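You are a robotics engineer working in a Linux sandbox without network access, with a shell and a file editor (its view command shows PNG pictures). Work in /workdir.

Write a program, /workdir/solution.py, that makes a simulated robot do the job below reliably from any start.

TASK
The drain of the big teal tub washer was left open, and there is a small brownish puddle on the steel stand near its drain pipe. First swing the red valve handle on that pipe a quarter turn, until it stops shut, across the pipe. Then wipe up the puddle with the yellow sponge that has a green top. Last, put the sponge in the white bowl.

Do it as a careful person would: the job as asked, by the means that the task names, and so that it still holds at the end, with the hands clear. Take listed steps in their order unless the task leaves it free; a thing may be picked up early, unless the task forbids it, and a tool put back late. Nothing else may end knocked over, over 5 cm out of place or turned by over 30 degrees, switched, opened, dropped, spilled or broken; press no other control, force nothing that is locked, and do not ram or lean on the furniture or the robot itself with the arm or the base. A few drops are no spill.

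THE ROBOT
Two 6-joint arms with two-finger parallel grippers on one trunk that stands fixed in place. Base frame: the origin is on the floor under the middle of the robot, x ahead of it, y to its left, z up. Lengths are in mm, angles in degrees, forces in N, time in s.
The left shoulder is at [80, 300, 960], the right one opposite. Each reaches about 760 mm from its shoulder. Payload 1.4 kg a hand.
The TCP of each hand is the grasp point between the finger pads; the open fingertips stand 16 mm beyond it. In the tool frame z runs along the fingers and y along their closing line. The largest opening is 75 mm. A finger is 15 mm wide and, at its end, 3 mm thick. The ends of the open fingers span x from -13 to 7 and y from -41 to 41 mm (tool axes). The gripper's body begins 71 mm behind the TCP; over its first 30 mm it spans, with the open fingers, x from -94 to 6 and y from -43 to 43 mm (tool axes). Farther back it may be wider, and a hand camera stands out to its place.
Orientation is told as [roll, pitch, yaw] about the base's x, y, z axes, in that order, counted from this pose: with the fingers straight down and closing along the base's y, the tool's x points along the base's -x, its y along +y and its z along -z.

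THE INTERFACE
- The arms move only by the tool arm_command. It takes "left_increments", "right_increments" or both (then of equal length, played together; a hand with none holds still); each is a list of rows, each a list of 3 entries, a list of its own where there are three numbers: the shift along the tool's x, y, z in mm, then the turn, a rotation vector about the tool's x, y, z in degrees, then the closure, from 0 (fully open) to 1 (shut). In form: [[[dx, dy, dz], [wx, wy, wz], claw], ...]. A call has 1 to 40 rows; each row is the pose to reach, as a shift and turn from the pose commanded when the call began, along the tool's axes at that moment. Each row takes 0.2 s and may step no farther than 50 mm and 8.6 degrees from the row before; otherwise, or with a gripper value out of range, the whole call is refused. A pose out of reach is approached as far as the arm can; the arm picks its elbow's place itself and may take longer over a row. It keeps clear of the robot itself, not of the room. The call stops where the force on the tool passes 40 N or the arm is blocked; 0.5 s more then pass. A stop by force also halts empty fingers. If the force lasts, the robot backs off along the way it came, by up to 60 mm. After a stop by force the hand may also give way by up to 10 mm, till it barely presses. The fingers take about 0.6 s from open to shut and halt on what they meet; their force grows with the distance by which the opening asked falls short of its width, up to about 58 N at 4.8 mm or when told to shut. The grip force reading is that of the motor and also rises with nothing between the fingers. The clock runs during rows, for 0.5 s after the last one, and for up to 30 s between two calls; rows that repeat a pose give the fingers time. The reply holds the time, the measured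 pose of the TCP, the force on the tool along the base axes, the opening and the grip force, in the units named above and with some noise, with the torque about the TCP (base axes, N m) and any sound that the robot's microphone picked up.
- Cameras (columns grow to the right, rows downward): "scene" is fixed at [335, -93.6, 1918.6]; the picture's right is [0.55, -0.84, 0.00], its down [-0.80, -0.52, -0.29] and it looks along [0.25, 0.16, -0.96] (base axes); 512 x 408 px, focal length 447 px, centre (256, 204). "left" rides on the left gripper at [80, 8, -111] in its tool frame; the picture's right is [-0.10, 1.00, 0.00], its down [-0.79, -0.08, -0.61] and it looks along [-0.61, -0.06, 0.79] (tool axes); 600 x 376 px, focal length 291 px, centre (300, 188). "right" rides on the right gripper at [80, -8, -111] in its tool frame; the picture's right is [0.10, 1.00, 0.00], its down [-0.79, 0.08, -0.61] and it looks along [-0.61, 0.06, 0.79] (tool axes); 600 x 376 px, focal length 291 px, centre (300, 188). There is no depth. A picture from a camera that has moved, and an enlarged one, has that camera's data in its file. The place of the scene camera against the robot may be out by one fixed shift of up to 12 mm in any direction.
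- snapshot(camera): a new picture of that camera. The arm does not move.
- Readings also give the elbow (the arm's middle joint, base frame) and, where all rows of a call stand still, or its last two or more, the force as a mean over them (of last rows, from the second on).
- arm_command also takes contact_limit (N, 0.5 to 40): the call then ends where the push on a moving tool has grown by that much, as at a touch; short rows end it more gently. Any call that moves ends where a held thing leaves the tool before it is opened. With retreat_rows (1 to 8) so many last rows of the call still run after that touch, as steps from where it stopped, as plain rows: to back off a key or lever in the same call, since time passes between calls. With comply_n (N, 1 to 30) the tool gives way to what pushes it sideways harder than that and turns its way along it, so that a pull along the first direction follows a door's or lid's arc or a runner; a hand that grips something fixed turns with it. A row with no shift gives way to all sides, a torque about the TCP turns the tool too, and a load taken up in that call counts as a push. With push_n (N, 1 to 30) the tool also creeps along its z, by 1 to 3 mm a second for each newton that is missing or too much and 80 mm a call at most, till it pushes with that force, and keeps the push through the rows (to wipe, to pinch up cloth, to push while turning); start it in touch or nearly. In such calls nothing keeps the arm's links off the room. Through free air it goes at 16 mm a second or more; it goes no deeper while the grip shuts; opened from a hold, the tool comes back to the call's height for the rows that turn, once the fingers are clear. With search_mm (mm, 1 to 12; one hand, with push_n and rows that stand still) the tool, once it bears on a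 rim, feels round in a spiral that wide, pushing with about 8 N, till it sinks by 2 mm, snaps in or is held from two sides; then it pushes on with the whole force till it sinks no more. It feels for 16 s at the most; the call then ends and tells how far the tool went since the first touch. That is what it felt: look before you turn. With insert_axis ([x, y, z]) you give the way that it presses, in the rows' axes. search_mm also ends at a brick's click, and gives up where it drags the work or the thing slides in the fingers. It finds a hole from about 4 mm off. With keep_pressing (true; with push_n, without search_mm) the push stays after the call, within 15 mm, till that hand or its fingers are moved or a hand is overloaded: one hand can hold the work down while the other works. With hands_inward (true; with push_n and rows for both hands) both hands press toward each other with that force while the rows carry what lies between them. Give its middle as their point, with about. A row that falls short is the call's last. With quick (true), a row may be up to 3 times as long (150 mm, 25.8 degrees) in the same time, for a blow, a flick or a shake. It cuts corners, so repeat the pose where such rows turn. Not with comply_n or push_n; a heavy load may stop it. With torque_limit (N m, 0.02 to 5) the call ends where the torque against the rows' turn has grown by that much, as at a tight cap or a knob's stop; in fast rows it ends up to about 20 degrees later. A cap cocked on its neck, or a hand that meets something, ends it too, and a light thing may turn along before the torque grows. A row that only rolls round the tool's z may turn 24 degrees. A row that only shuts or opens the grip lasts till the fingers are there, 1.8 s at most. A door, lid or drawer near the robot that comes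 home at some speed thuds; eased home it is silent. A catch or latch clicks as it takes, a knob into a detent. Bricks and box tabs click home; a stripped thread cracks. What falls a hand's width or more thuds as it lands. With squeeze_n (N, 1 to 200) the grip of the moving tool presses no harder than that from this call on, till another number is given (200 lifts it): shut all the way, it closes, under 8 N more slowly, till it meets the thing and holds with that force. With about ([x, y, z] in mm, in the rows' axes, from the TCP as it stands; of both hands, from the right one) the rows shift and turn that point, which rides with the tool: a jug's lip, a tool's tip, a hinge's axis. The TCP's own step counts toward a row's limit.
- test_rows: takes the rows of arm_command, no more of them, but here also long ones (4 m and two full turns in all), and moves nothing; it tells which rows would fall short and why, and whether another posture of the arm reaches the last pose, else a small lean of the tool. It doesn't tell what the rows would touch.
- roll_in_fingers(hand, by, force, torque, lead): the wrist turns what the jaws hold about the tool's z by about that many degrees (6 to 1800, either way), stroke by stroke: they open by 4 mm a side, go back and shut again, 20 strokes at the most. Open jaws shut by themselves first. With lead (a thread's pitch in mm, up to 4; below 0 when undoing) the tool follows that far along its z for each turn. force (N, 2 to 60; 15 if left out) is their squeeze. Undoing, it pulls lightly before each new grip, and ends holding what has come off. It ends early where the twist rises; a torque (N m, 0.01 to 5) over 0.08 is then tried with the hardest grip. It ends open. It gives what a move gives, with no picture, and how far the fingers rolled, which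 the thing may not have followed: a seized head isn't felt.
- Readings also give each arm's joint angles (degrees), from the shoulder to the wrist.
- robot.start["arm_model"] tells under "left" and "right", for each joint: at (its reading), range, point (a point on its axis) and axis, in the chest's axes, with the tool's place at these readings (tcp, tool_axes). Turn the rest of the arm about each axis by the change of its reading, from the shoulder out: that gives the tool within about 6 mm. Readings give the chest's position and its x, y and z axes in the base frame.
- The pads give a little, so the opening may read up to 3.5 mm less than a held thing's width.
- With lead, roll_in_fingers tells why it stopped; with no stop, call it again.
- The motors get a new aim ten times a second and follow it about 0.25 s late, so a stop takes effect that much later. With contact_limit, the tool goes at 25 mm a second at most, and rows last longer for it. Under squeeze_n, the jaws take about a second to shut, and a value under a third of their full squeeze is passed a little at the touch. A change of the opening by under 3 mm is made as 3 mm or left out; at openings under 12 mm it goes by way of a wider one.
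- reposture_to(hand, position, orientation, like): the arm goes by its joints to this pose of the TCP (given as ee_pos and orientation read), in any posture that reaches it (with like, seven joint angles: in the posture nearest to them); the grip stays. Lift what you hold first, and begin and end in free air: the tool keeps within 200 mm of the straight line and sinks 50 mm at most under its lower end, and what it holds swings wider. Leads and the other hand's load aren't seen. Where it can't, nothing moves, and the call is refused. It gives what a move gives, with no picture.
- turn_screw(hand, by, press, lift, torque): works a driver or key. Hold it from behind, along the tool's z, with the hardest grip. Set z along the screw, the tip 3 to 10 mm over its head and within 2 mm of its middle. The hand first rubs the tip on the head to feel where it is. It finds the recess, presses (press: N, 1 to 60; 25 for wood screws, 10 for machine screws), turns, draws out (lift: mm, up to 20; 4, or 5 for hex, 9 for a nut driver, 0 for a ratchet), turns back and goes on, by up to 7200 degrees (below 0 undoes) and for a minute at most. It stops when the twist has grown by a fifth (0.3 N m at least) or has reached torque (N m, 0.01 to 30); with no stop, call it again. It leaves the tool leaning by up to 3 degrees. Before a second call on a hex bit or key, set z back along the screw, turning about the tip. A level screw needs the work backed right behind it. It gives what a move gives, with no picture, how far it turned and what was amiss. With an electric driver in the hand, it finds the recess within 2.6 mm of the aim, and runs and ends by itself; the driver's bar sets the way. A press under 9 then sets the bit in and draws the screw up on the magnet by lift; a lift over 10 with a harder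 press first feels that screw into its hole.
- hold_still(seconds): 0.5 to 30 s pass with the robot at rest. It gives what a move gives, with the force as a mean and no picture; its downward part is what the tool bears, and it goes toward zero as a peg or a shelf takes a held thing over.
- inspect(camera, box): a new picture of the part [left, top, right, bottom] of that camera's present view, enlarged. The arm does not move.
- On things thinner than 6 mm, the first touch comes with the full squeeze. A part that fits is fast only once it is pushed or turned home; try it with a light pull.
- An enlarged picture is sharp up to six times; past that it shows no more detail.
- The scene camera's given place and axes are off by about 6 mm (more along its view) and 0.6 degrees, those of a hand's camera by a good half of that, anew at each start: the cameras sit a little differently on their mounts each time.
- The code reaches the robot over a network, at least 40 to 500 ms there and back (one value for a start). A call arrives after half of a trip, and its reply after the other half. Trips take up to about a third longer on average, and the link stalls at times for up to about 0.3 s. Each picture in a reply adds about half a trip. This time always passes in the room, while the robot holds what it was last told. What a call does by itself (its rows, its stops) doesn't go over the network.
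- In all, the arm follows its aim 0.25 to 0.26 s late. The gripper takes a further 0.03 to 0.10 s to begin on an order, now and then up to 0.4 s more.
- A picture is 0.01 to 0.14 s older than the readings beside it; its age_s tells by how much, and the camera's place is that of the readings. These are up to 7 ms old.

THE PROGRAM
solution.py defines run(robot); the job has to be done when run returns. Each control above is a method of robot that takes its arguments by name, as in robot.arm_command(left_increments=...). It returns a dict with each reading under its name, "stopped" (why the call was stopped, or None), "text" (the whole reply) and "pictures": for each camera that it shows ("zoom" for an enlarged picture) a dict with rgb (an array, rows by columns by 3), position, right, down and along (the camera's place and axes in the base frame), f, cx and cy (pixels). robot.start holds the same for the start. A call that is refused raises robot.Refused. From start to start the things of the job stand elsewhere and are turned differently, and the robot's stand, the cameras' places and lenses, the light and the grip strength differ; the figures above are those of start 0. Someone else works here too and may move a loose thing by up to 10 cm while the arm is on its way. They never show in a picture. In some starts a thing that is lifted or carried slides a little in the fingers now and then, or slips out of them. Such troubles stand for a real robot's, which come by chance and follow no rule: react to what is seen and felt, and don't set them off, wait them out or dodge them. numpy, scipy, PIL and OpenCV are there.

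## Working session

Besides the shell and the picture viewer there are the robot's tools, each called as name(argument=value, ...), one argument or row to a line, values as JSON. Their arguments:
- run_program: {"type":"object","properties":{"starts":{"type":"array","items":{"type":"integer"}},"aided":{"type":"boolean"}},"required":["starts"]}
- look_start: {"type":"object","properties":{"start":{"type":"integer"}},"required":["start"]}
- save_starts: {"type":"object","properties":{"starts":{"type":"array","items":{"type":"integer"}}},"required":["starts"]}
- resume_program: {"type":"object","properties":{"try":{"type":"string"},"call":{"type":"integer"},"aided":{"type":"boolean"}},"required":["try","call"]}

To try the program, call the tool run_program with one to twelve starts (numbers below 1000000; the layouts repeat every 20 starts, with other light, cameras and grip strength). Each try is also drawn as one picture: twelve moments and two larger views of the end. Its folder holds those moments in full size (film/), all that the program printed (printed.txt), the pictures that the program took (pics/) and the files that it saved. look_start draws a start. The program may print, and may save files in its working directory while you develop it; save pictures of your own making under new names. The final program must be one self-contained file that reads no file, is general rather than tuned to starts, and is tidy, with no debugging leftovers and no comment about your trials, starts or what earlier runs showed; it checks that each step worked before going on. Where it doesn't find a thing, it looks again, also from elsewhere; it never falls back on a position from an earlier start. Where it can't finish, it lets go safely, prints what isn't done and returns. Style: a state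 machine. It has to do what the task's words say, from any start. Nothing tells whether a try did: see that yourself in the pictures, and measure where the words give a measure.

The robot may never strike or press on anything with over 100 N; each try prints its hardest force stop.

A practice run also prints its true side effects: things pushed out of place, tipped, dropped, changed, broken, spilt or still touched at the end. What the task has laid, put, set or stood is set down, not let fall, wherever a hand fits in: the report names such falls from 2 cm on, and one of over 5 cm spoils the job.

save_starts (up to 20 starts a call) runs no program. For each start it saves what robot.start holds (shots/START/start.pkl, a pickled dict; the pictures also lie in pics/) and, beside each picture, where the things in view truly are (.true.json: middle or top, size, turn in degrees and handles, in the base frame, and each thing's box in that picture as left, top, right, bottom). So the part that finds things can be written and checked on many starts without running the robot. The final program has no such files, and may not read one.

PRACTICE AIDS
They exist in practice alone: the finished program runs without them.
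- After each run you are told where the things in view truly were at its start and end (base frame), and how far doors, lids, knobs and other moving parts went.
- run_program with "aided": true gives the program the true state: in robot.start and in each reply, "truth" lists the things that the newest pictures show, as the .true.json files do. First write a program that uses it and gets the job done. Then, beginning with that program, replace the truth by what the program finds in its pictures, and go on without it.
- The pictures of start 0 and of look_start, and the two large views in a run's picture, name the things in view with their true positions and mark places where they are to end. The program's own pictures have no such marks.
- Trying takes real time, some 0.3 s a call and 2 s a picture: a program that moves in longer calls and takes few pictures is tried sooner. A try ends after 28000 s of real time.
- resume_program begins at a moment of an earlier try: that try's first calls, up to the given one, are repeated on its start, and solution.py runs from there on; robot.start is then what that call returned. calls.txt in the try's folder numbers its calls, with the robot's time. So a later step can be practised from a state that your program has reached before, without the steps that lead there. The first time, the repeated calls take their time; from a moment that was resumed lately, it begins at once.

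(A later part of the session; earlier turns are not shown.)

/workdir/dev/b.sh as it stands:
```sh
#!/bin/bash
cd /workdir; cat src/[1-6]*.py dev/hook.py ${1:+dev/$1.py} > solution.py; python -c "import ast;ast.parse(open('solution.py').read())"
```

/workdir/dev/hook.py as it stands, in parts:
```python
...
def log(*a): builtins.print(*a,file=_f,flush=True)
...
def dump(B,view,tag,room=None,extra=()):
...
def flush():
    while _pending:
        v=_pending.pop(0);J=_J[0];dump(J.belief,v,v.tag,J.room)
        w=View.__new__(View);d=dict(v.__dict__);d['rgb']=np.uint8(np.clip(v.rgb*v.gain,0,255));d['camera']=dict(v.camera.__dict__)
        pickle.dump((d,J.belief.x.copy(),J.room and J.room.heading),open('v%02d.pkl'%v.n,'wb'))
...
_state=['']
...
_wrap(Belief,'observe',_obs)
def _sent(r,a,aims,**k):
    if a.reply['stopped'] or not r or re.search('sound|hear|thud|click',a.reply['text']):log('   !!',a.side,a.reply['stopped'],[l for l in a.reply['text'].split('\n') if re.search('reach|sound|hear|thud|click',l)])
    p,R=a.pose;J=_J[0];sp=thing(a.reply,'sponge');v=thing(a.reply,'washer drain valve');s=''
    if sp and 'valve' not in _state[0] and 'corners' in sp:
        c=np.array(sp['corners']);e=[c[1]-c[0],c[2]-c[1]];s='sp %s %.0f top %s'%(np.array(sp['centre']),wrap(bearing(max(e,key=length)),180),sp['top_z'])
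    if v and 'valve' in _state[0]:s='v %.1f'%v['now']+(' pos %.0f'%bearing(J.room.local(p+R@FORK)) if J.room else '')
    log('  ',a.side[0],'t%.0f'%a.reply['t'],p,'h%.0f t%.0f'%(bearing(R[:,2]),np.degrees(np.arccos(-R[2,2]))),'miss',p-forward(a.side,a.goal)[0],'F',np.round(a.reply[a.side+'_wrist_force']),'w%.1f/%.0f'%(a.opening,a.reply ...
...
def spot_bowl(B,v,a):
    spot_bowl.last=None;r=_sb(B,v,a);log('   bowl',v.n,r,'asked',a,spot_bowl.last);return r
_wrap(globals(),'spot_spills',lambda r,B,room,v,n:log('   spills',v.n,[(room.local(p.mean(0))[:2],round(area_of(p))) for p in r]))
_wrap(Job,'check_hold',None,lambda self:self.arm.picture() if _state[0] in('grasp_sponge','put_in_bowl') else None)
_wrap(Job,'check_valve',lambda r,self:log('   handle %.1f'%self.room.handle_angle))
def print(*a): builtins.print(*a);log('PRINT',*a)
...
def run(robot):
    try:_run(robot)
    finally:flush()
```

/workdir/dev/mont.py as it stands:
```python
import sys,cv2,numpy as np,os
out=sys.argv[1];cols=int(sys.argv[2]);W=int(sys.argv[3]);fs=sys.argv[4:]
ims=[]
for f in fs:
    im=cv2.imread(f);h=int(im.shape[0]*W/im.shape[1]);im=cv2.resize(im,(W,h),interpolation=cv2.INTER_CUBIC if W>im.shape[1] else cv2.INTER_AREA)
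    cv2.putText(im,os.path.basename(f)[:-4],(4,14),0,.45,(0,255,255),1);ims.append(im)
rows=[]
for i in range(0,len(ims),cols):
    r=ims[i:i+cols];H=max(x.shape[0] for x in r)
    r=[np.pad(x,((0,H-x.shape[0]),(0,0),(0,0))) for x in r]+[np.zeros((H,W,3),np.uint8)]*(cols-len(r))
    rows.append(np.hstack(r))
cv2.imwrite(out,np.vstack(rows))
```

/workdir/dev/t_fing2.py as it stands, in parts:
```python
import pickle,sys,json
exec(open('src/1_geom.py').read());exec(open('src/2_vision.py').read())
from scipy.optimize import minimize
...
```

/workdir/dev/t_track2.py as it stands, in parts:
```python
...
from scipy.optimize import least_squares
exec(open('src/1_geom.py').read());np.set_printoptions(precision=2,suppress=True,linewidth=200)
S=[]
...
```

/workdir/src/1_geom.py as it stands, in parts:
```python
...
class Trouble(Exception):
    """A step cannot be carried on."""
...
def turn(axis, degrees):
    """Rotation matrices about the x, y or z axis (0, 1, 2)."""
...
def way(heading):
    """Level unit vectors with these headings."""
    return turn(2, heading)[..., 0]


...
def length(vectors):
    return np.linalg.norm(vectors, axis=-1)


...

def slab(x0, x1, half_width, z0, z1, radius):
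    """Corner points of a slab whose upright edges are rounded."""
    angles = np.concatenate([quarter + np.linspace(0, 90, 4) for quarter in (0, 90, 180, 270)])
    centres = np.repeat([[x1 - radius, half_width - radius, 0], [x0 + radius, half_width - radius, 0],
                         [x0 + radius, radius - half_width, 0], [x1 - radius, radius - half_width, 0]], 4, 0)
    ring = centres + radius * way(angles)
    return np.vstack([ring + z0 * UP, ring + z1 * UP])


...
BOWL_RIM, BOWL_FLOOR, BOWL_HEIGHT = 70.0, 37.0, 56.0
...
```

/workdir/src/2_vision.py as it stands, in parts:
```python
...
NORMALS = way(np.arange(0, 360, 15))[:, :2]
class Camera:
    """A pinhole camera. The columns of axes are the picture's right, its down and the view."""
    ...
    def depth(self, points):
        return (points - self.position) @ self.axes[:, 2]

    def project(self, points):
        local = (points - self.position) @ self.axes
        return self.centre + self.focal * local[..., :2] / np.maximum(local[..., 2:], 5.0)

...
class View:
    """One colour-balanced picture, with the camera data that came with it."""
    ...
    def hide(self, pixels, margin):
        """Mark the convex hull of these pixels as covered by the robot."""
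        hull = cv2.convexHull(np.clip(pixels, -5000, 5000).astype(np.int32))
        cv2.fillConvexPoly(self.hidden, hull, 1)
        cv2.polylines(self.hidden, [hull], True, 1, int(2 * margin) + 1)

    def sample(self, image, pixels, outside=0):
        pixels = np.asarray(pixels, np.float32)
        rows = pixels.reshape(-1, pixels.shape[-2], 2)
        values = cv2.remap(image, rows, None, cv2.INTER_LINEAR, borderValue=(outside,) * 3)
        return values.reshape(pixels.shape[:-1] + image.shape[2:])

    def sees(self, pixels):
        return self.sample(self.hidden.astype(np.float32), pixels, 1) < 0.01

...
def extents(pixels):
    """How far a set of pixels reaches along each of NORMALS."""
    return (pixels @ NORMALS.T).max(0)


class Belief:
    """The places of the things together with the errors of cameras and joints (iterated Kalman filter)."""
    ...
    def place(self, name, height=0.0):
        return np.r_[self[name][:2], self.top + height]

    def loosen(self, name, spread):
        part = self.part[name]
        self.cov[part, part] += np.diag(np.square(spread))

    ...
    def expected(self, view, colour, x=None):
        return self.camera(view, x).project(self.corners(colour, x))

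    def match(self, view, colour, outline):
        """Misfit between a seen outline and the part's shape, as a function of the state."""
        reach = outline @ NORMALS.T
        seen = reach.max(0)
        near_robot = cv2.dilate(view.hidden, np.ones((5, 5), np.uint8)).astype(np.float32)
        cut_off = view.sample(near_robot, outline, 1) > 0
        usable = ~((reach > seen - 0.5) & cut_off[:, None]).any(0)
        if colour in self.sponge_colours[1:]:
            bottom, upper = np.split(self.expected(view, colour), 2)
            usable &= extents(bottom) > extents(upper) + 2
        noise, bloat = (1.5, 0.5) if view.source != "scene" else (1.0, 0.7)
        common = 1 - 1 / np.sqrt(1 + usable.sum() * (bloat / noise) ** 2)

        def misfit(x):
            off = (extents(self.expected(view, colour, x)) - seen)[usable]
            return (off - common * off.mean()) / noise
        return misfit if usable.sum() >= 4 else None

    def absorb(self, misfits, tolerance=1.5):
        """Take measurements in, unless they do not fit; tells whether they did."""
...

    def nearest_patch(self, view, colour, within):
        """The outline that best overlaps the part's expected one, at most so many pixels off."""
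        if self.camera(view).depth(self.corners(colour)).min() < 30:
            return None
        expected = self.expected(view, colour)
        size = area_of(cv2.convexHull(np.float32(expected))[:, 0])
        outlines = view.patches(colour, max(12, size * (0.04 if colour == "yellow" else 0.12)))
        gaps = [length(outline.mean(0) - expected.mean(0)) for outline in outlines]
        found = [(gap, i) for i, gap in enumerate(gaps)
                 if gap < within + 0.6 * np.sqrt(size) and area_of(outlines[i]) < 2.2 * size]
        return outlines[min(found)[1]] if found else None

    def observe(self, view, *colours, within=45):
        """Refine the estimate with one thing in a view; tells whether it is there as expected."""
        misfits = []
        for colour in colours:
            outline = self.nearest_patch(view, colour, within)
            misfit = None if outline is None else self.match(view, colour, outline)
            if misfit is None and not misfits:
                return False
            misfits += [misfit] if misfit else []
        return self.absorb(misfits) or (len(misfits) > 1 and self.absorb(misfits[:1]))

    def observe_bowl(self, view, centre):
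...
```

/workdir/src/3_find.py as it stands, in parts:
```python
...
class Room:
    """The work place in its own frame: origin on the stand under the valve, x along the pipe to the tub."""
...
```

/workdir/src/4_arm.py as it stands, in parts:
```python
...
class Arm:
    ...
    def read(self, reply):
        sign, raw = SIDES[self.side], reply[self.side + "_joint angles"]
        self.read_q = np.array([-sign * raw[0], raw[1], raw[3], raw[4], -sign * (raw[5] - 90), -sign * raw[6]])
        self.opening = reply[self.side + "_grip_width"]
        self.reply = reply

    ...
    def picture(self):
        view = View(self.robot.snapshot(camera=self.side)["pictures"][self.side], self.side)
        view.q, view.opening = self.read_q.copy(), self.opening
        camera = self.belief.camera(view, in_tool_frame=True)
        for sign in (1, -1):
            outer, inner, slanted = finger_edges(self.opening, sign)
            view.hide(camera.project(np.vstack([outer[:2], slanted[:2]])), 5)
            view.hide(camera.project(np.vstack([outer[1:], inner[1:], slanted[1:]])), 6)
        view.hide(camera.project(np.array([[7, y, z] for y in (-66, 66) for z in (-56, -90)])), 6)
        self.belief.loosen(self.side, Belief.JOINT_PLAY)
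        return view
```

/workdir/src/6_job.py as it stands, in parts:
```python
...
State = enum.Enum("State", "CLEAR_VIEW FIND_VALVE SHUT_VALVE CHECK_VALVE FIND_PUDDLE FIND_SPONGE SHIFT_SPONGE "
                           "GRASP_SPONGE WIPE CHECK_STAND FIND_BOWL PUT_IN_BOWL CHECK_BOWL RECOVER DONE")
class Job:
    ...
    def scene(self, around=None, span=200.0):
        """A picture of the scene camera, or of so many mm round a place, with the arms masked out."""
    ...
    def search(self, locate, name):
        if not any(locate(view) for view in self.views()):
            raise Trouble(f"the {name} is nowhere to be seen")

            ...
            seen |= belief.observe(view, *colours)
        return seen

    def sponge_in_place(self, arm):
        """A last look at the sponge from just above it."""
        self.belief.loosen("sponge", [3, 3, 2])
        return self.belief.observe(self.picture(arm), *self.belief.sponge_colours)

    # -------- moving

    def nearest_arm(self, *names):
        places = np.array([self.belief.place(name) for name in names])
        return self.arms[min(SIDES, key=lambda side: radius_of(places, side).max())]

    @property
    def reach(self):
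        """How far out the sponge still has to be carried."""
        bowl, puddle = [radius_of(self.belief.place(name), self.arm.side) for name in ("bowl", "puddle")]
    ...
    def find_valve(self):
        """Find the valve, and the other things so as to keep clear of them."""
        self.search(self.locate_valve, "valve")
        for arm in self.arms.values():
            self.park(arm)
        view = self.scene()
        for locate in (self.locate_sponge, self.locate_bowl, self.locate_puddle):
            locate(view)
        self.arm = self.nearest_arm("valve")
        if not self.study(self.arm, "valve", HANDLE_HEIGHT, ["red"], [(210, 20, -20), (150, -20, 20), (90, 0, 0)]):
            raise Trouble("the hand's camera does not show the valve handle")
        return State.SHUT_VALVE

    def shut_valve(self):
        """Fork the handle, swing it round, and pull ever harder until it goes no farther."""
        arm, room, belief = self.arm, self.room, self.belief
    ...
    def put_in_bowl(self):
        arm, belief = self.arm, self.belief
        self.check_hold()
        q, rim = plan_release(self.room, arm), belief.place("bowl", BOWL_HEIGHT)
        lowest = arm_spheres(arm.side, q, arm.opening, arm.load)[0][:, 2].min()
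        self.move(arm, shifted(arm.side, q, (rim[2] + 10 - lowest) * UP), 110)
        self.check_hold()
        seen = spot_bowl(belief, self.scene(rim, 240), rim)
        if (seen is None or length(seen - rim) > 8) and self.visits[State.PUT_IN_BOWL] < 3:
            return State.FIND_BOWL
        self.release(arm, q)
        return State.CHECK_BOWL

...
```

View /tmp/m.jpg

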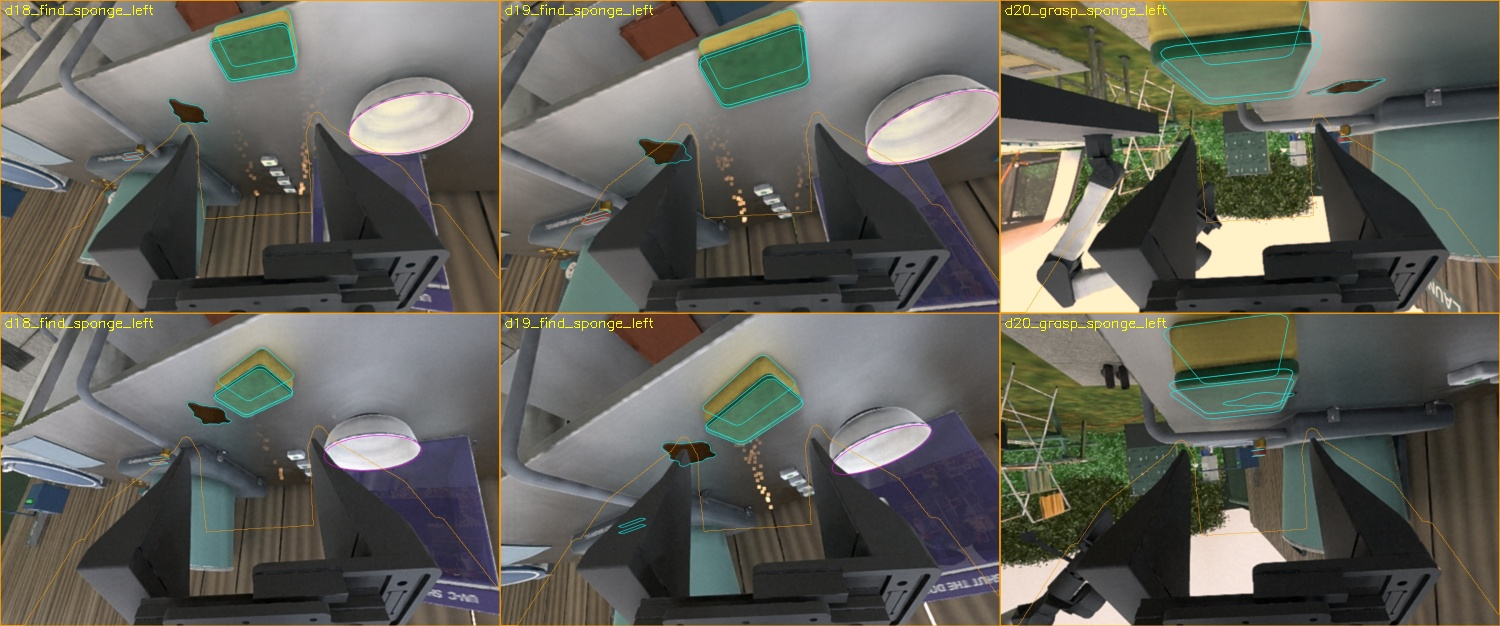

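```bash
cd /workdir && python - <<'EOF'
def sub(f,a,b,n=1):
    s=open(f).read();assert s.count(a)>=1,(f,a);open(f,'w').write(s.replace(a,b,n))
sub('src/1_geom.py','''def slab(x0, x1, half_width, z0, z1, radius):
    """Corner points of a slab whose upright edges are rounded."""
    angles = np.concatenate([quarter + np.linspace(0, 90, 4) for quarter in (0, 90, 180, 270)])
''','''OUTWARD = way(np.concatenate([quarter + np.linspace(0, 90, 4) for quarter in (0, 90, 180, 270)]))


def slab(x0, x1, half_width, z0, z1, radius):
    """Lower and upper corner points, facing OUTWARD, of a slab whose upright edges are rounded."""
''')
sub('src/1_geom.py','centres + radius * way(angles)','centres + radius * OUTWARD')
f='src/2_vision.py'
sub(f,'''        if colour in self.sponge_colours[1:]:
            bottom, upper = np.split(self.expected(view, colour), 2)
            usable &= extents(bottom) > extents(upper) + 2
''','''        if colour in self.sponge_colours:
            usable &= self.plain_sides(view, colour)
''')
sub(f,'''    def match(self, view, colour, outline):''','''    def plain_sides(self, view, colour):
        """Along which of NORMALS a layer of the sponge ends in a face that is neither hidden nor seen at a glance."""
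        camera, corners, pixels = self.camera(view), self.corners(colour), self.expected(view, colour)
        sight = camera.position - corners
        sight /= length(sight)[:, None]
        facing = (sight * np.tile(OUTWARD @ turn(2, -self["sponge"][2]), (2, 1))).sum(1) > 0.25
        if colour == self.sponge_colours[0]:
            facing |= sight[:, 2] > 0.4
        if not facing.any():
            return np.zeros(len(NORMALS), bool)
        return extents(pixels) - extents(pixels[facing]) < 1.5 * camera.focal / camera.depth(corners).mean()

    def match(self, view, colour, outline):''')
sub(f,'''        misfits = []
        for colour in colours:
            outline = self.nearest_patch(view, colour, within)
            misfit = None if outline is None else self.match(view, colour, outline)
            if misfit is None and not misfits:
                return False
            misfits += [misfit] if misfit else []
        return self.absorb(misfits) or (len(misfits) > 1 and self.absorb(misfits[:1]))
''','''        outlines = {colour: self.nearest_patch(view, colour) for colour in colours}
        misfits = [self.match(view, colour, outline) for colour, outline in outlines.items() if outline is not None]
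        misfits = [misfit for misfit in misfits if misfit]
        return (len(misfits) > 1 and self.absorb(misfits)) or any(self.absorb([misfit]) for misfit in misfits)
''')
sub(f,'def observe(self, view, *colours, within=45):','def observe(self, view, *colours):')
sub(f,'def nearest_patch(self, view, colour, within):','def nearest_patch(self, view, colour, within=45):')
EOF
cat > dev/replay.py <<'EOF'
import pickle,sys,json,glob,time,re
for f in sorted(glob.glob('/workdir/src/[1-5]*.py')):exec(open(f).read())
np.set_printoptions(suppress=True,linewidth=200,precision=1)
def load(run,n):
    d,x,h=pickle.load(open('%s/v%02d.pkl'%(run,n),'rb'));v=View.__new__(View);v.__dict__.update(d)
    v.rgb=d['rgb'].astype(np.float32)/d['gain'];v.camera=Camera(**d['camera']);B=Belief();B.x=x
    room=None if h is None else Room(B,h)
    return v,B,room
def views(run,pat):
    return [int(re.search(r'/d(\d+)_',f).group(1)) for f in sorted(glob.glob('%s/d*%s*.jpg'%(run,pat)))]
EOF
cat > dev/t_hover.py <<'EOF'
exec(open('dev/replay.py').read())
for run in sys.argv[1:]:
    for n in (views(run,'grasp_sponge_left')+views(run,'shift_sponge_left'))[:2]+views(run,'find_sponge_left')[:2]:
        v,B,room=load(run,n);B.cov*=0.02;B.loosen('sponge',[3,3,2]);B.cov[B.part['sponge'],B.part['sponge']]=np.diag([16,16,5]);B.cov[B.part['top'],B.part['top']]=4;x=B['sponge'].copy();t=B.top;B.last=None
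        print(run,n,v.tag,[B.plain_sides(v,c).sum() for c in('green','yellow')],B.observe(v,'green','yellow'),np.array(B.last),B['sponge']-x,round(B.top-t,1))
EOF
python dev/t_hover.py runs/012* | sed 's/np.int64//g'; grep -h 'bowl [0-9]' runs/012_start[67]/log.txt | sed 's/, dtype=float32//;s/np.float[0-9]*//g;s/array//'; grep -h 'bowl [0-9]' runs/012_start[03]/log.txt | sed 's/.*asked//;s/, dtype=float32//;s/np.float[0-9]*//g;s/array//' | awk 'NR%4==1'
```

```text
runs/012_start0 20 grasp_sponge_left [(12), (11)] True [0.2 1.9] [-4.   0.1 -0.5] -1.6
runs/012_start0 27 grasp_sponge_left [(13), (11)] True [0.2 3. ] [-4.  -0.5 -1.7] -1.8
runs/012_start0 18 find_sponge_left [(24), (9)] True [0.1 0. ] [ 0.3  0.1 -0.1] -0.1
runs/012_start0 19 find_sponge_left [(24), (9)] True [0.1 0.2] [-0.7  0.1 -0.3] 0.6
runs/012_start3 20 grasp_sponge_left [(12), (12)] True [0.3 3.4] [ 3.5 -0.2 -0.1] -2.6
runs/012_start3 27 grasp_sponge_left [(12), (12)] True [0.3 3.1] [3.  0.5 0. ] -2.6
runs/012_start3 18 find_sponge_left [(24), (11)] True [0.2 0.2] [ 0.8 -1.1  0. ] -0.5
runs/012_start3 19 find_sponge_left [(24), (8)] True [0.2 0.6] [ 1.9 -0.4  0.3] -0.9
runs/012_start6 20 grasp_sponge_left [(16), (9)] True [0.4 0. ] [-0.1  0.1  0.2] -0.1
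runs/012_start6 21 grasp_sponge_left [(17), (11)] False [ 1.7 55.3] [0. 0. 0.] 0.0
runs/012_start6 18 find_sponge_left [(24), (9)] True [0.2 0. ] [ 0.6 -0.   0.3] -0.0
runs/012_start6 19 find_sponge_left [(24), (7)] True [0.2 0. ] [-0.   0.1  0.1] -0.1
runs/012_start7 27 grasp_sponge_left [(16), (9)] True [0.3 0.1] [ 0.3 -0.5 -0.2] -0.5
runs/012_start7 28 grasp_sponge_left [(14), (8)] False [ 1.8 39.5] [0. 0. 0.] 0.0
runs/012_start7 18 find_sponge_left [(24), (12)] True [0.4 0.5] [-0.8  0.7  1.1] 0.5
runs/012_start7 19 find_sponge_left [(24), (11)] True [0.3 0.1] [-0.1  0.1 -0. ] -0.2
   bowl 5 [158.6 731.4 919.7] asked [157.6 728.9 919.7] (0.47, ([208.5, 209. , 211.1]), (158.19441), (1.0))
   bowl 15 [169.  724.6 917.5] asked [170.  723.6 917.5] (0.48, ([206.1, 207.9, 211. ]), (157.5416), (1.0))
   bowl 24 [171.  731.  921.4] asked [170.5 728.  921.4] (0.48, ([206.6, 207.7, 211.6]), (156.33511), (1.0))
   bowl 27 None asked [171.  731.  921.4] None
   bowl 29 [171.  731.  921.4] asked [170.5 728.  921.4] (0.46, ([198.3, 198. , 202.5]), (157.07596), (1.0))
   bowl 32 None asked [171.  731.  921.4] None
   bowl 34 [171.  730.  921.4] asked [170.5 728.  921.4] (0.45, ([197.3, 198.1, 200.8]), (157.0598), (1.0))
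   bowl 37 None asked [171.  730.  921.4] None
   bowl 39 [172.  731.  921.4] asked [174.5 732.  921.4] (0.57, ([158.5, 155.9, 153.3]), (142.00394), (1.0))
   bowl 5 [650.7 273.2 918.5] asked [651.7 273.2 918.5] (0.54, ([199.1, 195.2, 189.6]), (167.6773), (1.0))
   bowl 15 [651.4 275.7 916.3] asked [650.4 276.7 916.3] (0.55, ([198.7, 194.4, 190.1]), (169.37889), (1.0))
   bowl 22 [648.9 276.2 914.1] asked [649.9 276.7 914.1] (0.55, ([200. , 195.5, 189.8]), (167.8678), (1.0))
   bowl 31 [648.2 275.6 911.5] asked [646.2 275.6 911.5] (0.53, ([191.7, 190.7, 188.4]), (159.06384), (1.0))
   bowl 34 [643.7 275.1 911.5] asked [648.2 275.6 911.5] (0.38, ([125.4, 123.4, 119.9]), (123.51528), (0.39))
   bowl 36 [650.7 275.1 911.5] asked [650.2 275.6 911.5] (0.55, ([152.5, 148.3, 136.6]), (141.84294), (1.0))
 [701.7 297.3 919.1] (0.39, ([149.1, 144.6, 141.3]), (130.69116), (1.0))
 [693.4 306.7 915.9] (0.4, ([148. , 144.8, 141.7]), (130.8899), (1.0))
 [693.4 308.9 916.7] (0.39, ([149.7, 145.6, 141.6]), (130.63869), (1.0))
 [780.4 212.4 919.1] (0.57, ([191.5, 188.8, 184.9]), (150.76047), (1.0))
 [796.5 187.9 919. ] (0.58, ([191.5, 189. , 185.3]), (150.2561), (1.0))
 [793.4 188.8 918.1] (0.58, ([190.4, 187.6, 185.3]), (151.71622), (1.0))
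```

```bash
cd /workdir && sed -n '/== SHUT_VALVE/,$p' runs/012_start7/log.txt | grep -v 'pic \|obs .* \(red\|brown\)\|bowl [0-9]' | cut -c1-150
```

```text
== SHUT_VALVE t 20.9
   plan_swing 0.2s 
   r t23 [ 566.5 -185.1 1003. ] h12 t30 miss [-0.4 -0.6  0. ] F [-8. -2. -3.] w36.1/0 v 90.0 pos -167
   r t25 [ 625.6 -175.2  950. ] h-2 t40 miss [ 0.2  0.4 -1.4] F [-0. -0.  2.] w36.1/0 v 90.0 pos 5
   plan_swing 0.2s 
   r t26 [ 628.4 -178.2  944.8] h-2 t40 miss [-0.1 -0.5 -0.7] F [-0. -0.  2.] w36.1/0 v 90.0 pos 1
   r t28 [ 642.5 -177.7  924.1] h-2 t40 miss [1.1 0.4 1.9] F [-1. -0. -1.] w36.1/0 v 90.0 pos 2
   r t29 [ 641.7 -177.8  923.4] h-2 t40 miss [0.3 0.3 1.2] F [10.  2.  2.] w36.1/0 v 90.0 pos 2
   r t30 [ 641.2 -179.8  922.1] h-2 t40 miss [-0.2 -1.6 -0.1] F [6. 2. 1.] w13.1/0 v 90.0 pos -2
   r t32 [ 638.2 -190.5  920.5] h-3 t38 miss [-1.  -1.8 -1.8] F [6. 6. 0.] w15.9/17 v 74.9 pos -25
   r t35 [ 629.5 -201.4  920.7] h-3 t35 miss [-1.4 -1.7 -1.8] F [ 4.  3. -0.] w16.8/21 v 43.7 pos -53
   r t38 [ 617.7 -206.   921.8] h-3 t32 miss [-0.8 -0.6 -1. ] F [11.  4.  0.] w17.5/30 v 19.0 pos -79
   r t40 [ 606.7 -203.4  923.6] h-4 t29 miss [-0.7  1.8  0.6] F [12.  0.  0.] w17.7/32 v -0.0 pos -102
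   r t41 [ 605.6 -202.3  922.9] h-4 t29 miss [-1.8  3.  -0.1] F [17.  0.  0.] w17.7/31 v -0.0 pos -105
   r t42 [ 605.6 -202.   923.9] h-4 t29 miss [-1.8  3.3  0.9] F [20.  1.  1.] w17.7/32 v -0.0 pos -105
   r t44 [ 608.7 -203.9  924.5] h-4 t31 miss [ 3.  -1.9  0.6] F [10. -0. -0.] w17.5/30 v -0.0 pos -98
   r t45 [ 605.3 -203.5  922.5] h-5 t30 miss [-0.3 -1.4 -1.4] F [ 4.  0. -0.] w36.6/0 v -0.0 pos -105
   r t48 [ 591.2 -201.8  957.5] h-4 t30 miss [0.8 0.4 3. ] F [-1. -1. -3.] w36.6/0 v -0.0 pos -130
   r t49 [ 582.4 -201.1  994.5] h-4 t30 miss [-0.4  0.5  2. ] F [-5. -2. -5.] w36.6/0 v -0.0 pos -140
   r t50 [ 582.6 -201.4  995.8] h-5 t30 miss [-0.2  0.3  3.3] F [-1. -1. -3.] w75.0/0 v -0.0 pos -139
== CHECK_VALVE t 50.0
   r t54 [ 559.6 -190.7 1015.3] h12 t30 miss [-0.5 -1.  -2. ] F [-7. -1. -4.] w75.0/0 v -0.0 pos -165
   handle -87.9
== FIND_PUDDLE t 54.2
   r t58 [ 310.2 -416.6 1030. ] h-25 t45 miss [-0.1  0.2  4.1] F [ 3. -0.  2.] w75.0/0 sp [643.  79. 878.] 73 top 894.0
   spills 12 [(array([-33.8, 135.7]), 3430)]
   spills 13 [(array([-33.4, 135.7]), 3663)]
== FIND_SPONGE t 57.5
   obs 17 green True [0.3 0.2] [649.5  79.1  72.5] top 860.4
   l t62 [ 548.3  164.5 1035.4] h-40 t40 miss [ 1.4 -2.3 -0.9] F [-10.   1.  -6.] w75.0/0 sp [643.  79. 878.] 73 top 894.0
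   l t64 [565.9  86.5 974. ] h-6 t40 miss [-0.5 -0.7 -1. ] F [-6.  4. -1.] w75.0/0 sp [643.  79. 878.] 73 top 894.0
   obs 18 green True [0.5 3.2] [648.   80.1  72.8] top 859.9
   obs 19 green True [0.3 0.1] [647.6  79.3  72.9] top 858.9
   plan_grasp 0.0s None
== SHIFT_SPONGE t 64.3
   plan_shift 0.9s 
   l t67 [570.6  89.1 974.5] h-5 t41 miss [-0.1  0.1 -1. ] F [-2.  0. -0.] w48.1/0 sp [643.  79. 878.] 73 top 894.0
   l t69 [643.6  85.1 932.2] h-40 t48 miss [1.5 1.1 0.4] F [-8.  2. -1.] w48.1/0 sp [643.  79. 878.] 73 top 894.0
   obs 20 green True [0.6 1.4] [646.7  80.3  74. ] top 858.1
   l t70 [643.3  84.2 905.3] h-41 t48 miss [ 1.1  0.2 -1.6] F [ 3. -1.  2.] w48.1/0 sp [645.  78. 878.] 73 top 894.0
   l t71 [642.9  85.9 901. ] h-40 t48 miss [ 0.8  1.9 -5.8] F [-6.  1.  2.] w48.1/0 sp [645.  79. 878.] 72 top 894.0
   l t76 [620.1  78.  902.1] h20 t47 miss [-0.7  1.1 -4.7] F [-9.  5.  0.] w48.1/0 sp [625.  80. 878.] -50 top 894.0
   l t77 [621.7  76.6 905.3] h20 t48 miss [ 0.9 -0.3 -1.6] F [10. -5.  2.] w48.1/0 sp [626.  79. 878.] -48 top 894.0
   l t79 [621.3  78.  946.2] h20 t48 miss [ 0.5  1.1 -0.7] F [-6.  4. -3.] w48.1/0 sp [626.  79. 878.] -48 top 894.0
   l t80 [621.7  77.8 947.2] h20 t48 miss [0.9 0.9 0.4] F [ 0. -0.  1.] w75.0/0 sp [626.  79. 878.] -48 top 894.0
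== FIND_SPONGE t 80.2
   l t84 [ 311.3  417.3 1031.4] h25 t45 miss [0.9 0.6 5.5] F [ 2. -0.  2.] w75.0/0 sp [626.  79. 878.] -48 top 894.0
   obs 24 green True [0.3 0.2] [630.2  79.4 132.1] top 858.1
   l t89 [ 538.5  158.1 1044.1] h-41 t35 miss [-1.1 -0.6 -1. ] F [-10.   2.  -5.] w75.0/0 sp [626.  79. 878.] -48 top 894.0
   l t91 [555.2  84.3 978.1] h-6 t35 miss [-0.9 -3.1 -1.5] F [-6.  4. -1.] w75.0/0 sp [626.  79. 878.] -48 top 894.0
   obs 25 green True [0.2 1. ] [630.3  79.4 132.1] top 858.1
   obs 26 green True [0.3 0.3] [630.2  78.8 132.2] top 857.1
   plan_grasp 0.0s (array([ -0.,   0., -21.]), array([-17.5,  58.4,  47.3,  36.4,  19.8,  23.5]))
== GRASP_SPONGE t 90.7
   plan_grasp 0.0s (array([ -0.,   0., -21.]), array([-17.5,  58.4,  47.3,  36.4,  19.8,  23.5]))
   l t93 [631.   78.4 924.4] h-47 t42 miss [ 0.8 -0.3  1.2] F [-13.   3.  -3.] w75.0/0 sp [626.  79. 878.] -48 top 894.0
   obs 27 green True [0.5 2.9] [629.1  79.6 132.8] top 855.5
   plan_grasp 0.0s (array([ -0.,   0., -21.]), array([-17.5,  57.7,  49. ,  35.2,  19.3,  23. ]))
   l t95 [628.4  79.4 907.2] h-47 t42 miss [-0.7 -0.3 -1.3] F [ 8. -3.  1.] w75.0/0 sp [626.  79. 878.] -48 top 894.0
   l t96 [629.   80.3 876.9] h-47 t42 miss [-0.1  0.7  0.4] F [ 5. -3. -1.] w75.0/0 sp [626.  79. 878.] -48 top 894.0
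   l t101 [629.2  80.2 880.1] h-47 t42 miss [0.1 0.6 3.6] F [-2.  0. -2.] w35.2/9 sp [627.  80. 880.] -47 top 897.0
   l t102 [629.3  80.2 900.9] h-47 t42 miss [0.2 0.6 2.4] F [-8.  3. -3.] w34.0/10 sp [626.  80. 901.] -47 top 919.0
== WIPE t 101.9
   plan_wipe 0.0s 
   l t105 [538.5 -45.2 890.6] h-33 t41 miss [-1.7  0.1 -3.9] F [-4.  4.  1.] w34.0/9 sp [537. -43. 888.] -33 top 907.0
   l t106 [541.9 -47.3 880. ] h-33 t42 miss [ 1.7 -2.   3.5] F [ 2. -2.  3.] w34.0/10 sp [540. -45. 880.] -34 top 897.0
   l t107 [541.1 -45.6 876.2] h-33 t42 miss [ 0.9 -0.2 -0.3] F [ 2. -2.  5.] w34.3/10 sp [540. -45. 879.] -34 top 895.0
   l t121 [573.    0.1 875.6] h-34 t43 miss [ 1.2 -2.9 -0.9] F [ 7. -4.  3.] w34.3/11 sp [572.  -1. 879.] -34 top 895.0
   l t122 [574.3   0.2 881. ] h-34 t43 miss [ 2.5 -2.7  4.5] F [10. -6.  0.] w34.0/9 sp [572.   0. 880.] -34 top 898.0
   l t123 [571.7   3.  897.3] h-34 t42 miss [-0.1  0.  -1.2] F [-0.  0. -3.] w34.0/9 sp [568.   2. 895.] -33 top 913.0
== CHECK_STAND t 123.2
   l t125 [608.2  76.3 900.5] h-26 t42 miss [ 0.  -0.8  2. ] F [-5.  1. -2.] w34.0/10 sp [605.  76. 899.] -26 top 918.0
   spills 29 []
== FIND_BOWL t 125.0
   l t126 [608.3  76.7 900.5] h-25 t42 miss [ 0.2 -0.4  1.9] F [ 1. -0. -2.] w34.0/10 sp [605.  76. 899.] -26 top 918.0
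== PUT_IN_BOWL t 126.3
   plan_release 0.5s 
   l t132 [652.2 276.3 949.1] h-2 t38 miss [-0.5  0.9  1.2] F [ 3. -1.  1.] w34.0/10 sp [648. 274. 949.] -2 top 969.0
   l t134 [649.6 277.2 895.4] h-2 t33 miss [0.7 1.6 1.9] F [-13.   1.  -2.] w34.0/10 sp [645. 274. 897.] -4 top 918.0
   l t136 [649.9 277.3 892.2] h-2 t33 miss [ 1.   1.7 -1.3] F [2. 1. 1.] w75.0/0 sp [644. 275. 894.] -4 top 912.0
   l t138 [653.9 276.  956.2] h-2 t39 miss [-0.1 -1.1  0.9] F [ 6. -0.  0.] w75.0/0 sp [644. 275. 894.] -4 top 912.0
== CHECK_BOWL t 138.3
   l t142 [ 311.2  415.8 1029.6] h24 t46 miss [ 0.9 -0.9  3.7] F [ 3. -0.  4.] w75.0/0 sp [644. 275. 894.] -4 top 912.0
PRINT All done.
```

```bash
cd /workdir && python dev/mont.py /tmp/m.jpg 4 420 runs/012_start7/d2[89]* runs/012_start7/d3[34]* runs/012_start6/d2[1267]* ; sed -n '/== SHUT_VALVE/,/== FIND_PUD/p' runs/012_start0/log.txt | grep -v 'pic \|obs' | sed -n '8,22p' | cut -c1-130; grep -h handle runs/012*/log.txt; dev/b.sh
```

```text
   r t31 [ 689.4 -179.2  914.6] h-0 t48 miss [-2.8  0.7 -5.3] F [-0.  0. -1.] w36.0/0 v 90.0 pos 1
   r t32 [ 694.8 -179.9  928.5] h0 t49 miss [2.6 0.1 8.7] F [-12.  -2.  -1.] w36.0/0 v 90.0 pos -0
   r t33 [ 690.  -178.9  915. ] h0 t48 miss [-2.2  1.  -4.8] F [ 6.  2. -0.] w36.0/0 v 90.0 pos 2
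   r t34 [ 690.2 -180.   915. ] h-0 t48 miss [-2.  -0.1 -4.8] F [ 2.  0. -1.] w13.0/0 v 90.0 pos -0
   r t36 [ 686.9 -193.3  914.8] h-6 t45 miss [-3.2 -2.9 -5.2] F [ 3.  5. -1.] w14.7/22 v 73.9 pos -31
   r t39 [ 680.5 -201.6  915.5] h-12 t43 miss [-1.7 -0.4 -4.7] F [8. 4. 0.] w16.4/38 v 47.3 pos -53
   r t42 [ 670.1 -206.   917. ] h-18 t41 miss [ 0.1  1.1 -3.4] F [17.  4. -1.] w17.1/52 v 23.3 pos -77
   r t44 [ 661.  -207.2  918.4] h-24 t40 miss [ 1.8  0.1 -2.2] F [11.  2. -2.] w17.7/55 v 4.3 pos -96
   r t46 [ 660.1 -206.3  917.2] h-24 t39 miss [ 0.9  0.9 -3.4] F [ 6. -0. -2.] w17.7/55 v 3.8 pos -98
   r t47 [ 659.1 -206.3  918.2] h-24 t39 miss [-0.1  1.  -2.4] F [24.  4. -1.] w17.7/54 v 2.9 pos -100
   r t48 [ 657.4 -203.2  917.2] h-24 t39 miss [-1.8  4.  -3.4] F [19.  2. -4.] w17.6/54 v 1.6 pos -105
   r t49 [ 656.7 -203.8  916.9] h-24 t38 miss [-2.5  3.4 -3.7] F [20.  4. -2.] w17.6/54 v 1.0 pos -107
   r t51 [ 660.7 -204.6  919.7] h-24 t41 miss [ 4.1 -0.7  2.8] F [ 6.  1. -2.] w17.5/54 v 0.9 pos -98
   r t53 [ 656.7 -205.4  916.7] h-24 t40 miss [ 0.1 -1.5 -0.2] F [ 2. -0. -1.] w35.5/0 v 0.9 pos -106
   r t55 [ 640.5 -197.7  948.4] h-24 t40 miss [ 1.2 -0.1  2.6] F [7. 1. 1.] w35.5/0 v 0.9 pos -141
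   handle -89.6
   handle -93.0
   handle -89.6
   handle -87.9
```

View /tmp/m.jpg

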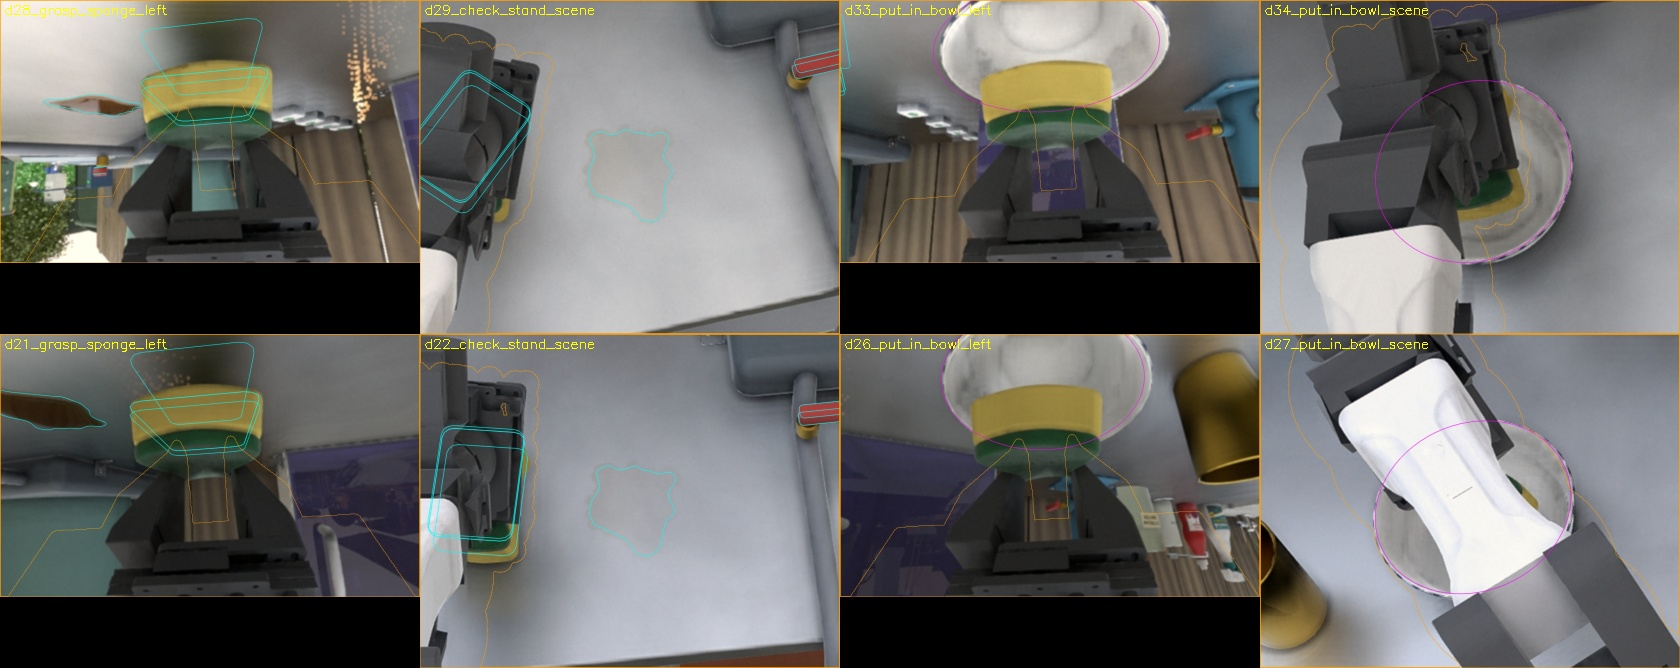

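```bash
cd /workdir && cat > dev/t_tint.py <<'EOF'
exec(open('dev/replay.py').read())
ims=[]
for run,n in (('runs/012_start7',13),('runs/012_start7',29),('runs/012_start6',22),('runs/012_start7',35)):
    v,B,room=load(run,n);cam=B.camera(v);x,y=np.meshgrid(np.arange(-80,81,1.),np.arange(-80,81,1.));P=B.place('puddle')+np.dstack([x,y,0*x])
    c=v.sample(cv2.GaussianBlur(v.rgb,(0,0),3),cam.project(P));t=np.log((c[...,0]+4)/(c[...,2]+4));rr=np.hypot(x,y);ring=(rr>55)&(rr<75)&v.sees(cam.project(P))
    A=np.c_[np.ones(ring.sum()),x[ring],y[ring]];k=np.linalg.lstsq(A,t[ring],rcond=None)[0];e=t-(k[0]+k[1]*x+k[2]*y)
    print(run,n,'in %.3f max %.3f ring sd %.3f'%(e[rr<25].mean(),e[rr<45].max(),e[ring].std()),c[rr<25].mean(0),c[ring].mean(0))
    ims.append(np.uint8(np.clip(128+e*1500,0,255)))
cv2.imwrite('/tmp/m.png',cv2.resize(np.hstack(ims),None,fx=1.5,fy=1.5))
EOF
python dev/t_tint.py
```

```text
runs/012_start7 13 in 0.707 max 0.749 ring sd 0.005 [111.6  78.9  53.7] [180.7 180.8 182.6]
runs/012_start7 29 in 0.033 max 0.061 ring sd 0.004 [174.5 172.3 170.4] [175.4 175.3 177.1]
runs/012_start6 22 in 0.030 max 0.057 ring sd 0.003 [163.5 164.9 170. ] [159.9 163.  171.4]
runs/012_start7 35 in 0.001 max 0.009 ring sd 0.003 [184.8 184.8 186.5] [181.8 181.8 183.6]
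```

View /tmp/m.png

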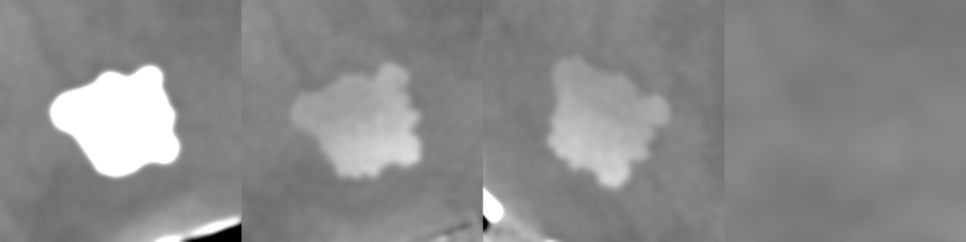

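```bash
cd /workdir && python - <<'EOF'
def sub(f,a,b,n=1):
    s=open(f).read();assert s.count(a)>=1,(f,a);open(f,'w').write(s.replace(a,b,n))
sub('src/4_arm.py','''        self.belief.loosen(self.side, Belief.JOINT_PLAY)
''','''        if self.grasp is not None:
            view.hide(camera.project(self.load[:, :3]), 14)
        self.belief.loosen(self.side, Belief.JOINT_PLAY)
''')
f='src/6_job.py'
sub(f,'''        seen = spot_bowl(belief, self.scene(rim, 240), rim)
        if (seen is None or length(seen - rim) > 8) and self.visits[State.PUT_IN_BOWL] < 3:
''','''        if not self.bowl_in_place(arm) and self.visits[State.PUT_IN_BOWL] < 3:
''')
sub(f,'''    # -------- moving
''','''    def bowl_in_place(self, arm):
        """A last look at the bowl from just above it."""
        rim = self.belief.place("bowl", BOWL_HEIGHT)
        found = [spot_bowl(self.belief, view, rim) for view in (arm.picture(), self.scene(rim, 240))]
        return any(centre is not None and length(centre - rim) < 10 for centre in found)

    # -------- moving
''')
sub(f,'''            raise Trouble("the hand's camera does not show the valve handle")
''','''            raise Trouble("the hand's camera does not show the valve handle")
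        if abs(self.room.handle_angle) < 5:
            # A handle that stands fully open shows the pipe's heading better than the pipe does.
            self.room.heading += self.room.handle_angle
''')
f='dev/hook.py'
sub(f,"if _state[0] in('grasp_sponge','put_in_bowl')","if _state[0] in('grasp_sponge',)")
sub(f,"def _sent(r,a,aims,**k):\n","_data=[]\ndef _sent(r,a,aims,**k):\n    _data.append((a.side,_state[0],r,a.aim.copy(),a.read_q.copy(),a.target.copy(),a.lead.copy(),a.trim.copy(),np.array(a.push),a.opening,a.grasp is not None))\n")
sub(f,"finally:flush()","finally:flush();pickle.dump(_data,open('moves.pkl','wb'))")
EOF
dev/b.sh
cat > dev/sum.py <<'EOF'
import sys,re,glob
for run in sorted(sum([glob.glob('runs/%s*'%a) for a in sys.argv[1:]],[]),key=lambda r:(r.split('_')[0],int(r.split('start')[1]))):
    try:L=open(run+'/log.txt').read().split('\n')
    except Exception:continue
    st=[l.split()[1] for l in L if l.startswith('==')];ab={'CLEAR_VIEW':'','FIND_VALVE':'fv','SHUT_VALVE':'SV','CHECK_VALVE':'','FIND_PUDDLE':'','FIND_SPONGE':'fs','SHIFT_SPONGE':'SH','GRASP_SPONGE':'G','WIPE':'W','CHECK_STAND':'','FIND_BOWL':'','PUT_IN_BOWL':'P','CHECK_BOWL':'cb','RECOVER':'REC'}
    w=[];s=''
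    for l in L:
        if l.startswith('=='):s=l.split()[1]
        m=re.search(r' w([\d.]+)/',l)
        if m and s in('GRASP_SPONGE','WIPE','CHECK_STAND','FIND_BOWL','PUT_IN_BOWL','RECOVER') and float(m.group(1))<70 and (not w or abs(w[-1]-float(m.group(1)))>3):w.append(float(m.group(1)))
    print(run[5:],' '.join(filter(None,[ab.get(x,x) for x in st])),'| h',[l.split()[1] for l in L if l.startswith('   handle')],'| w',w,'|',[l[6:70] for l in L if l.startswith('PRINT') and 'All done' not in l],[l[6:110] for l in L if l.startswith('   !!')][:3])
EOF
```

```text
(no output)
```

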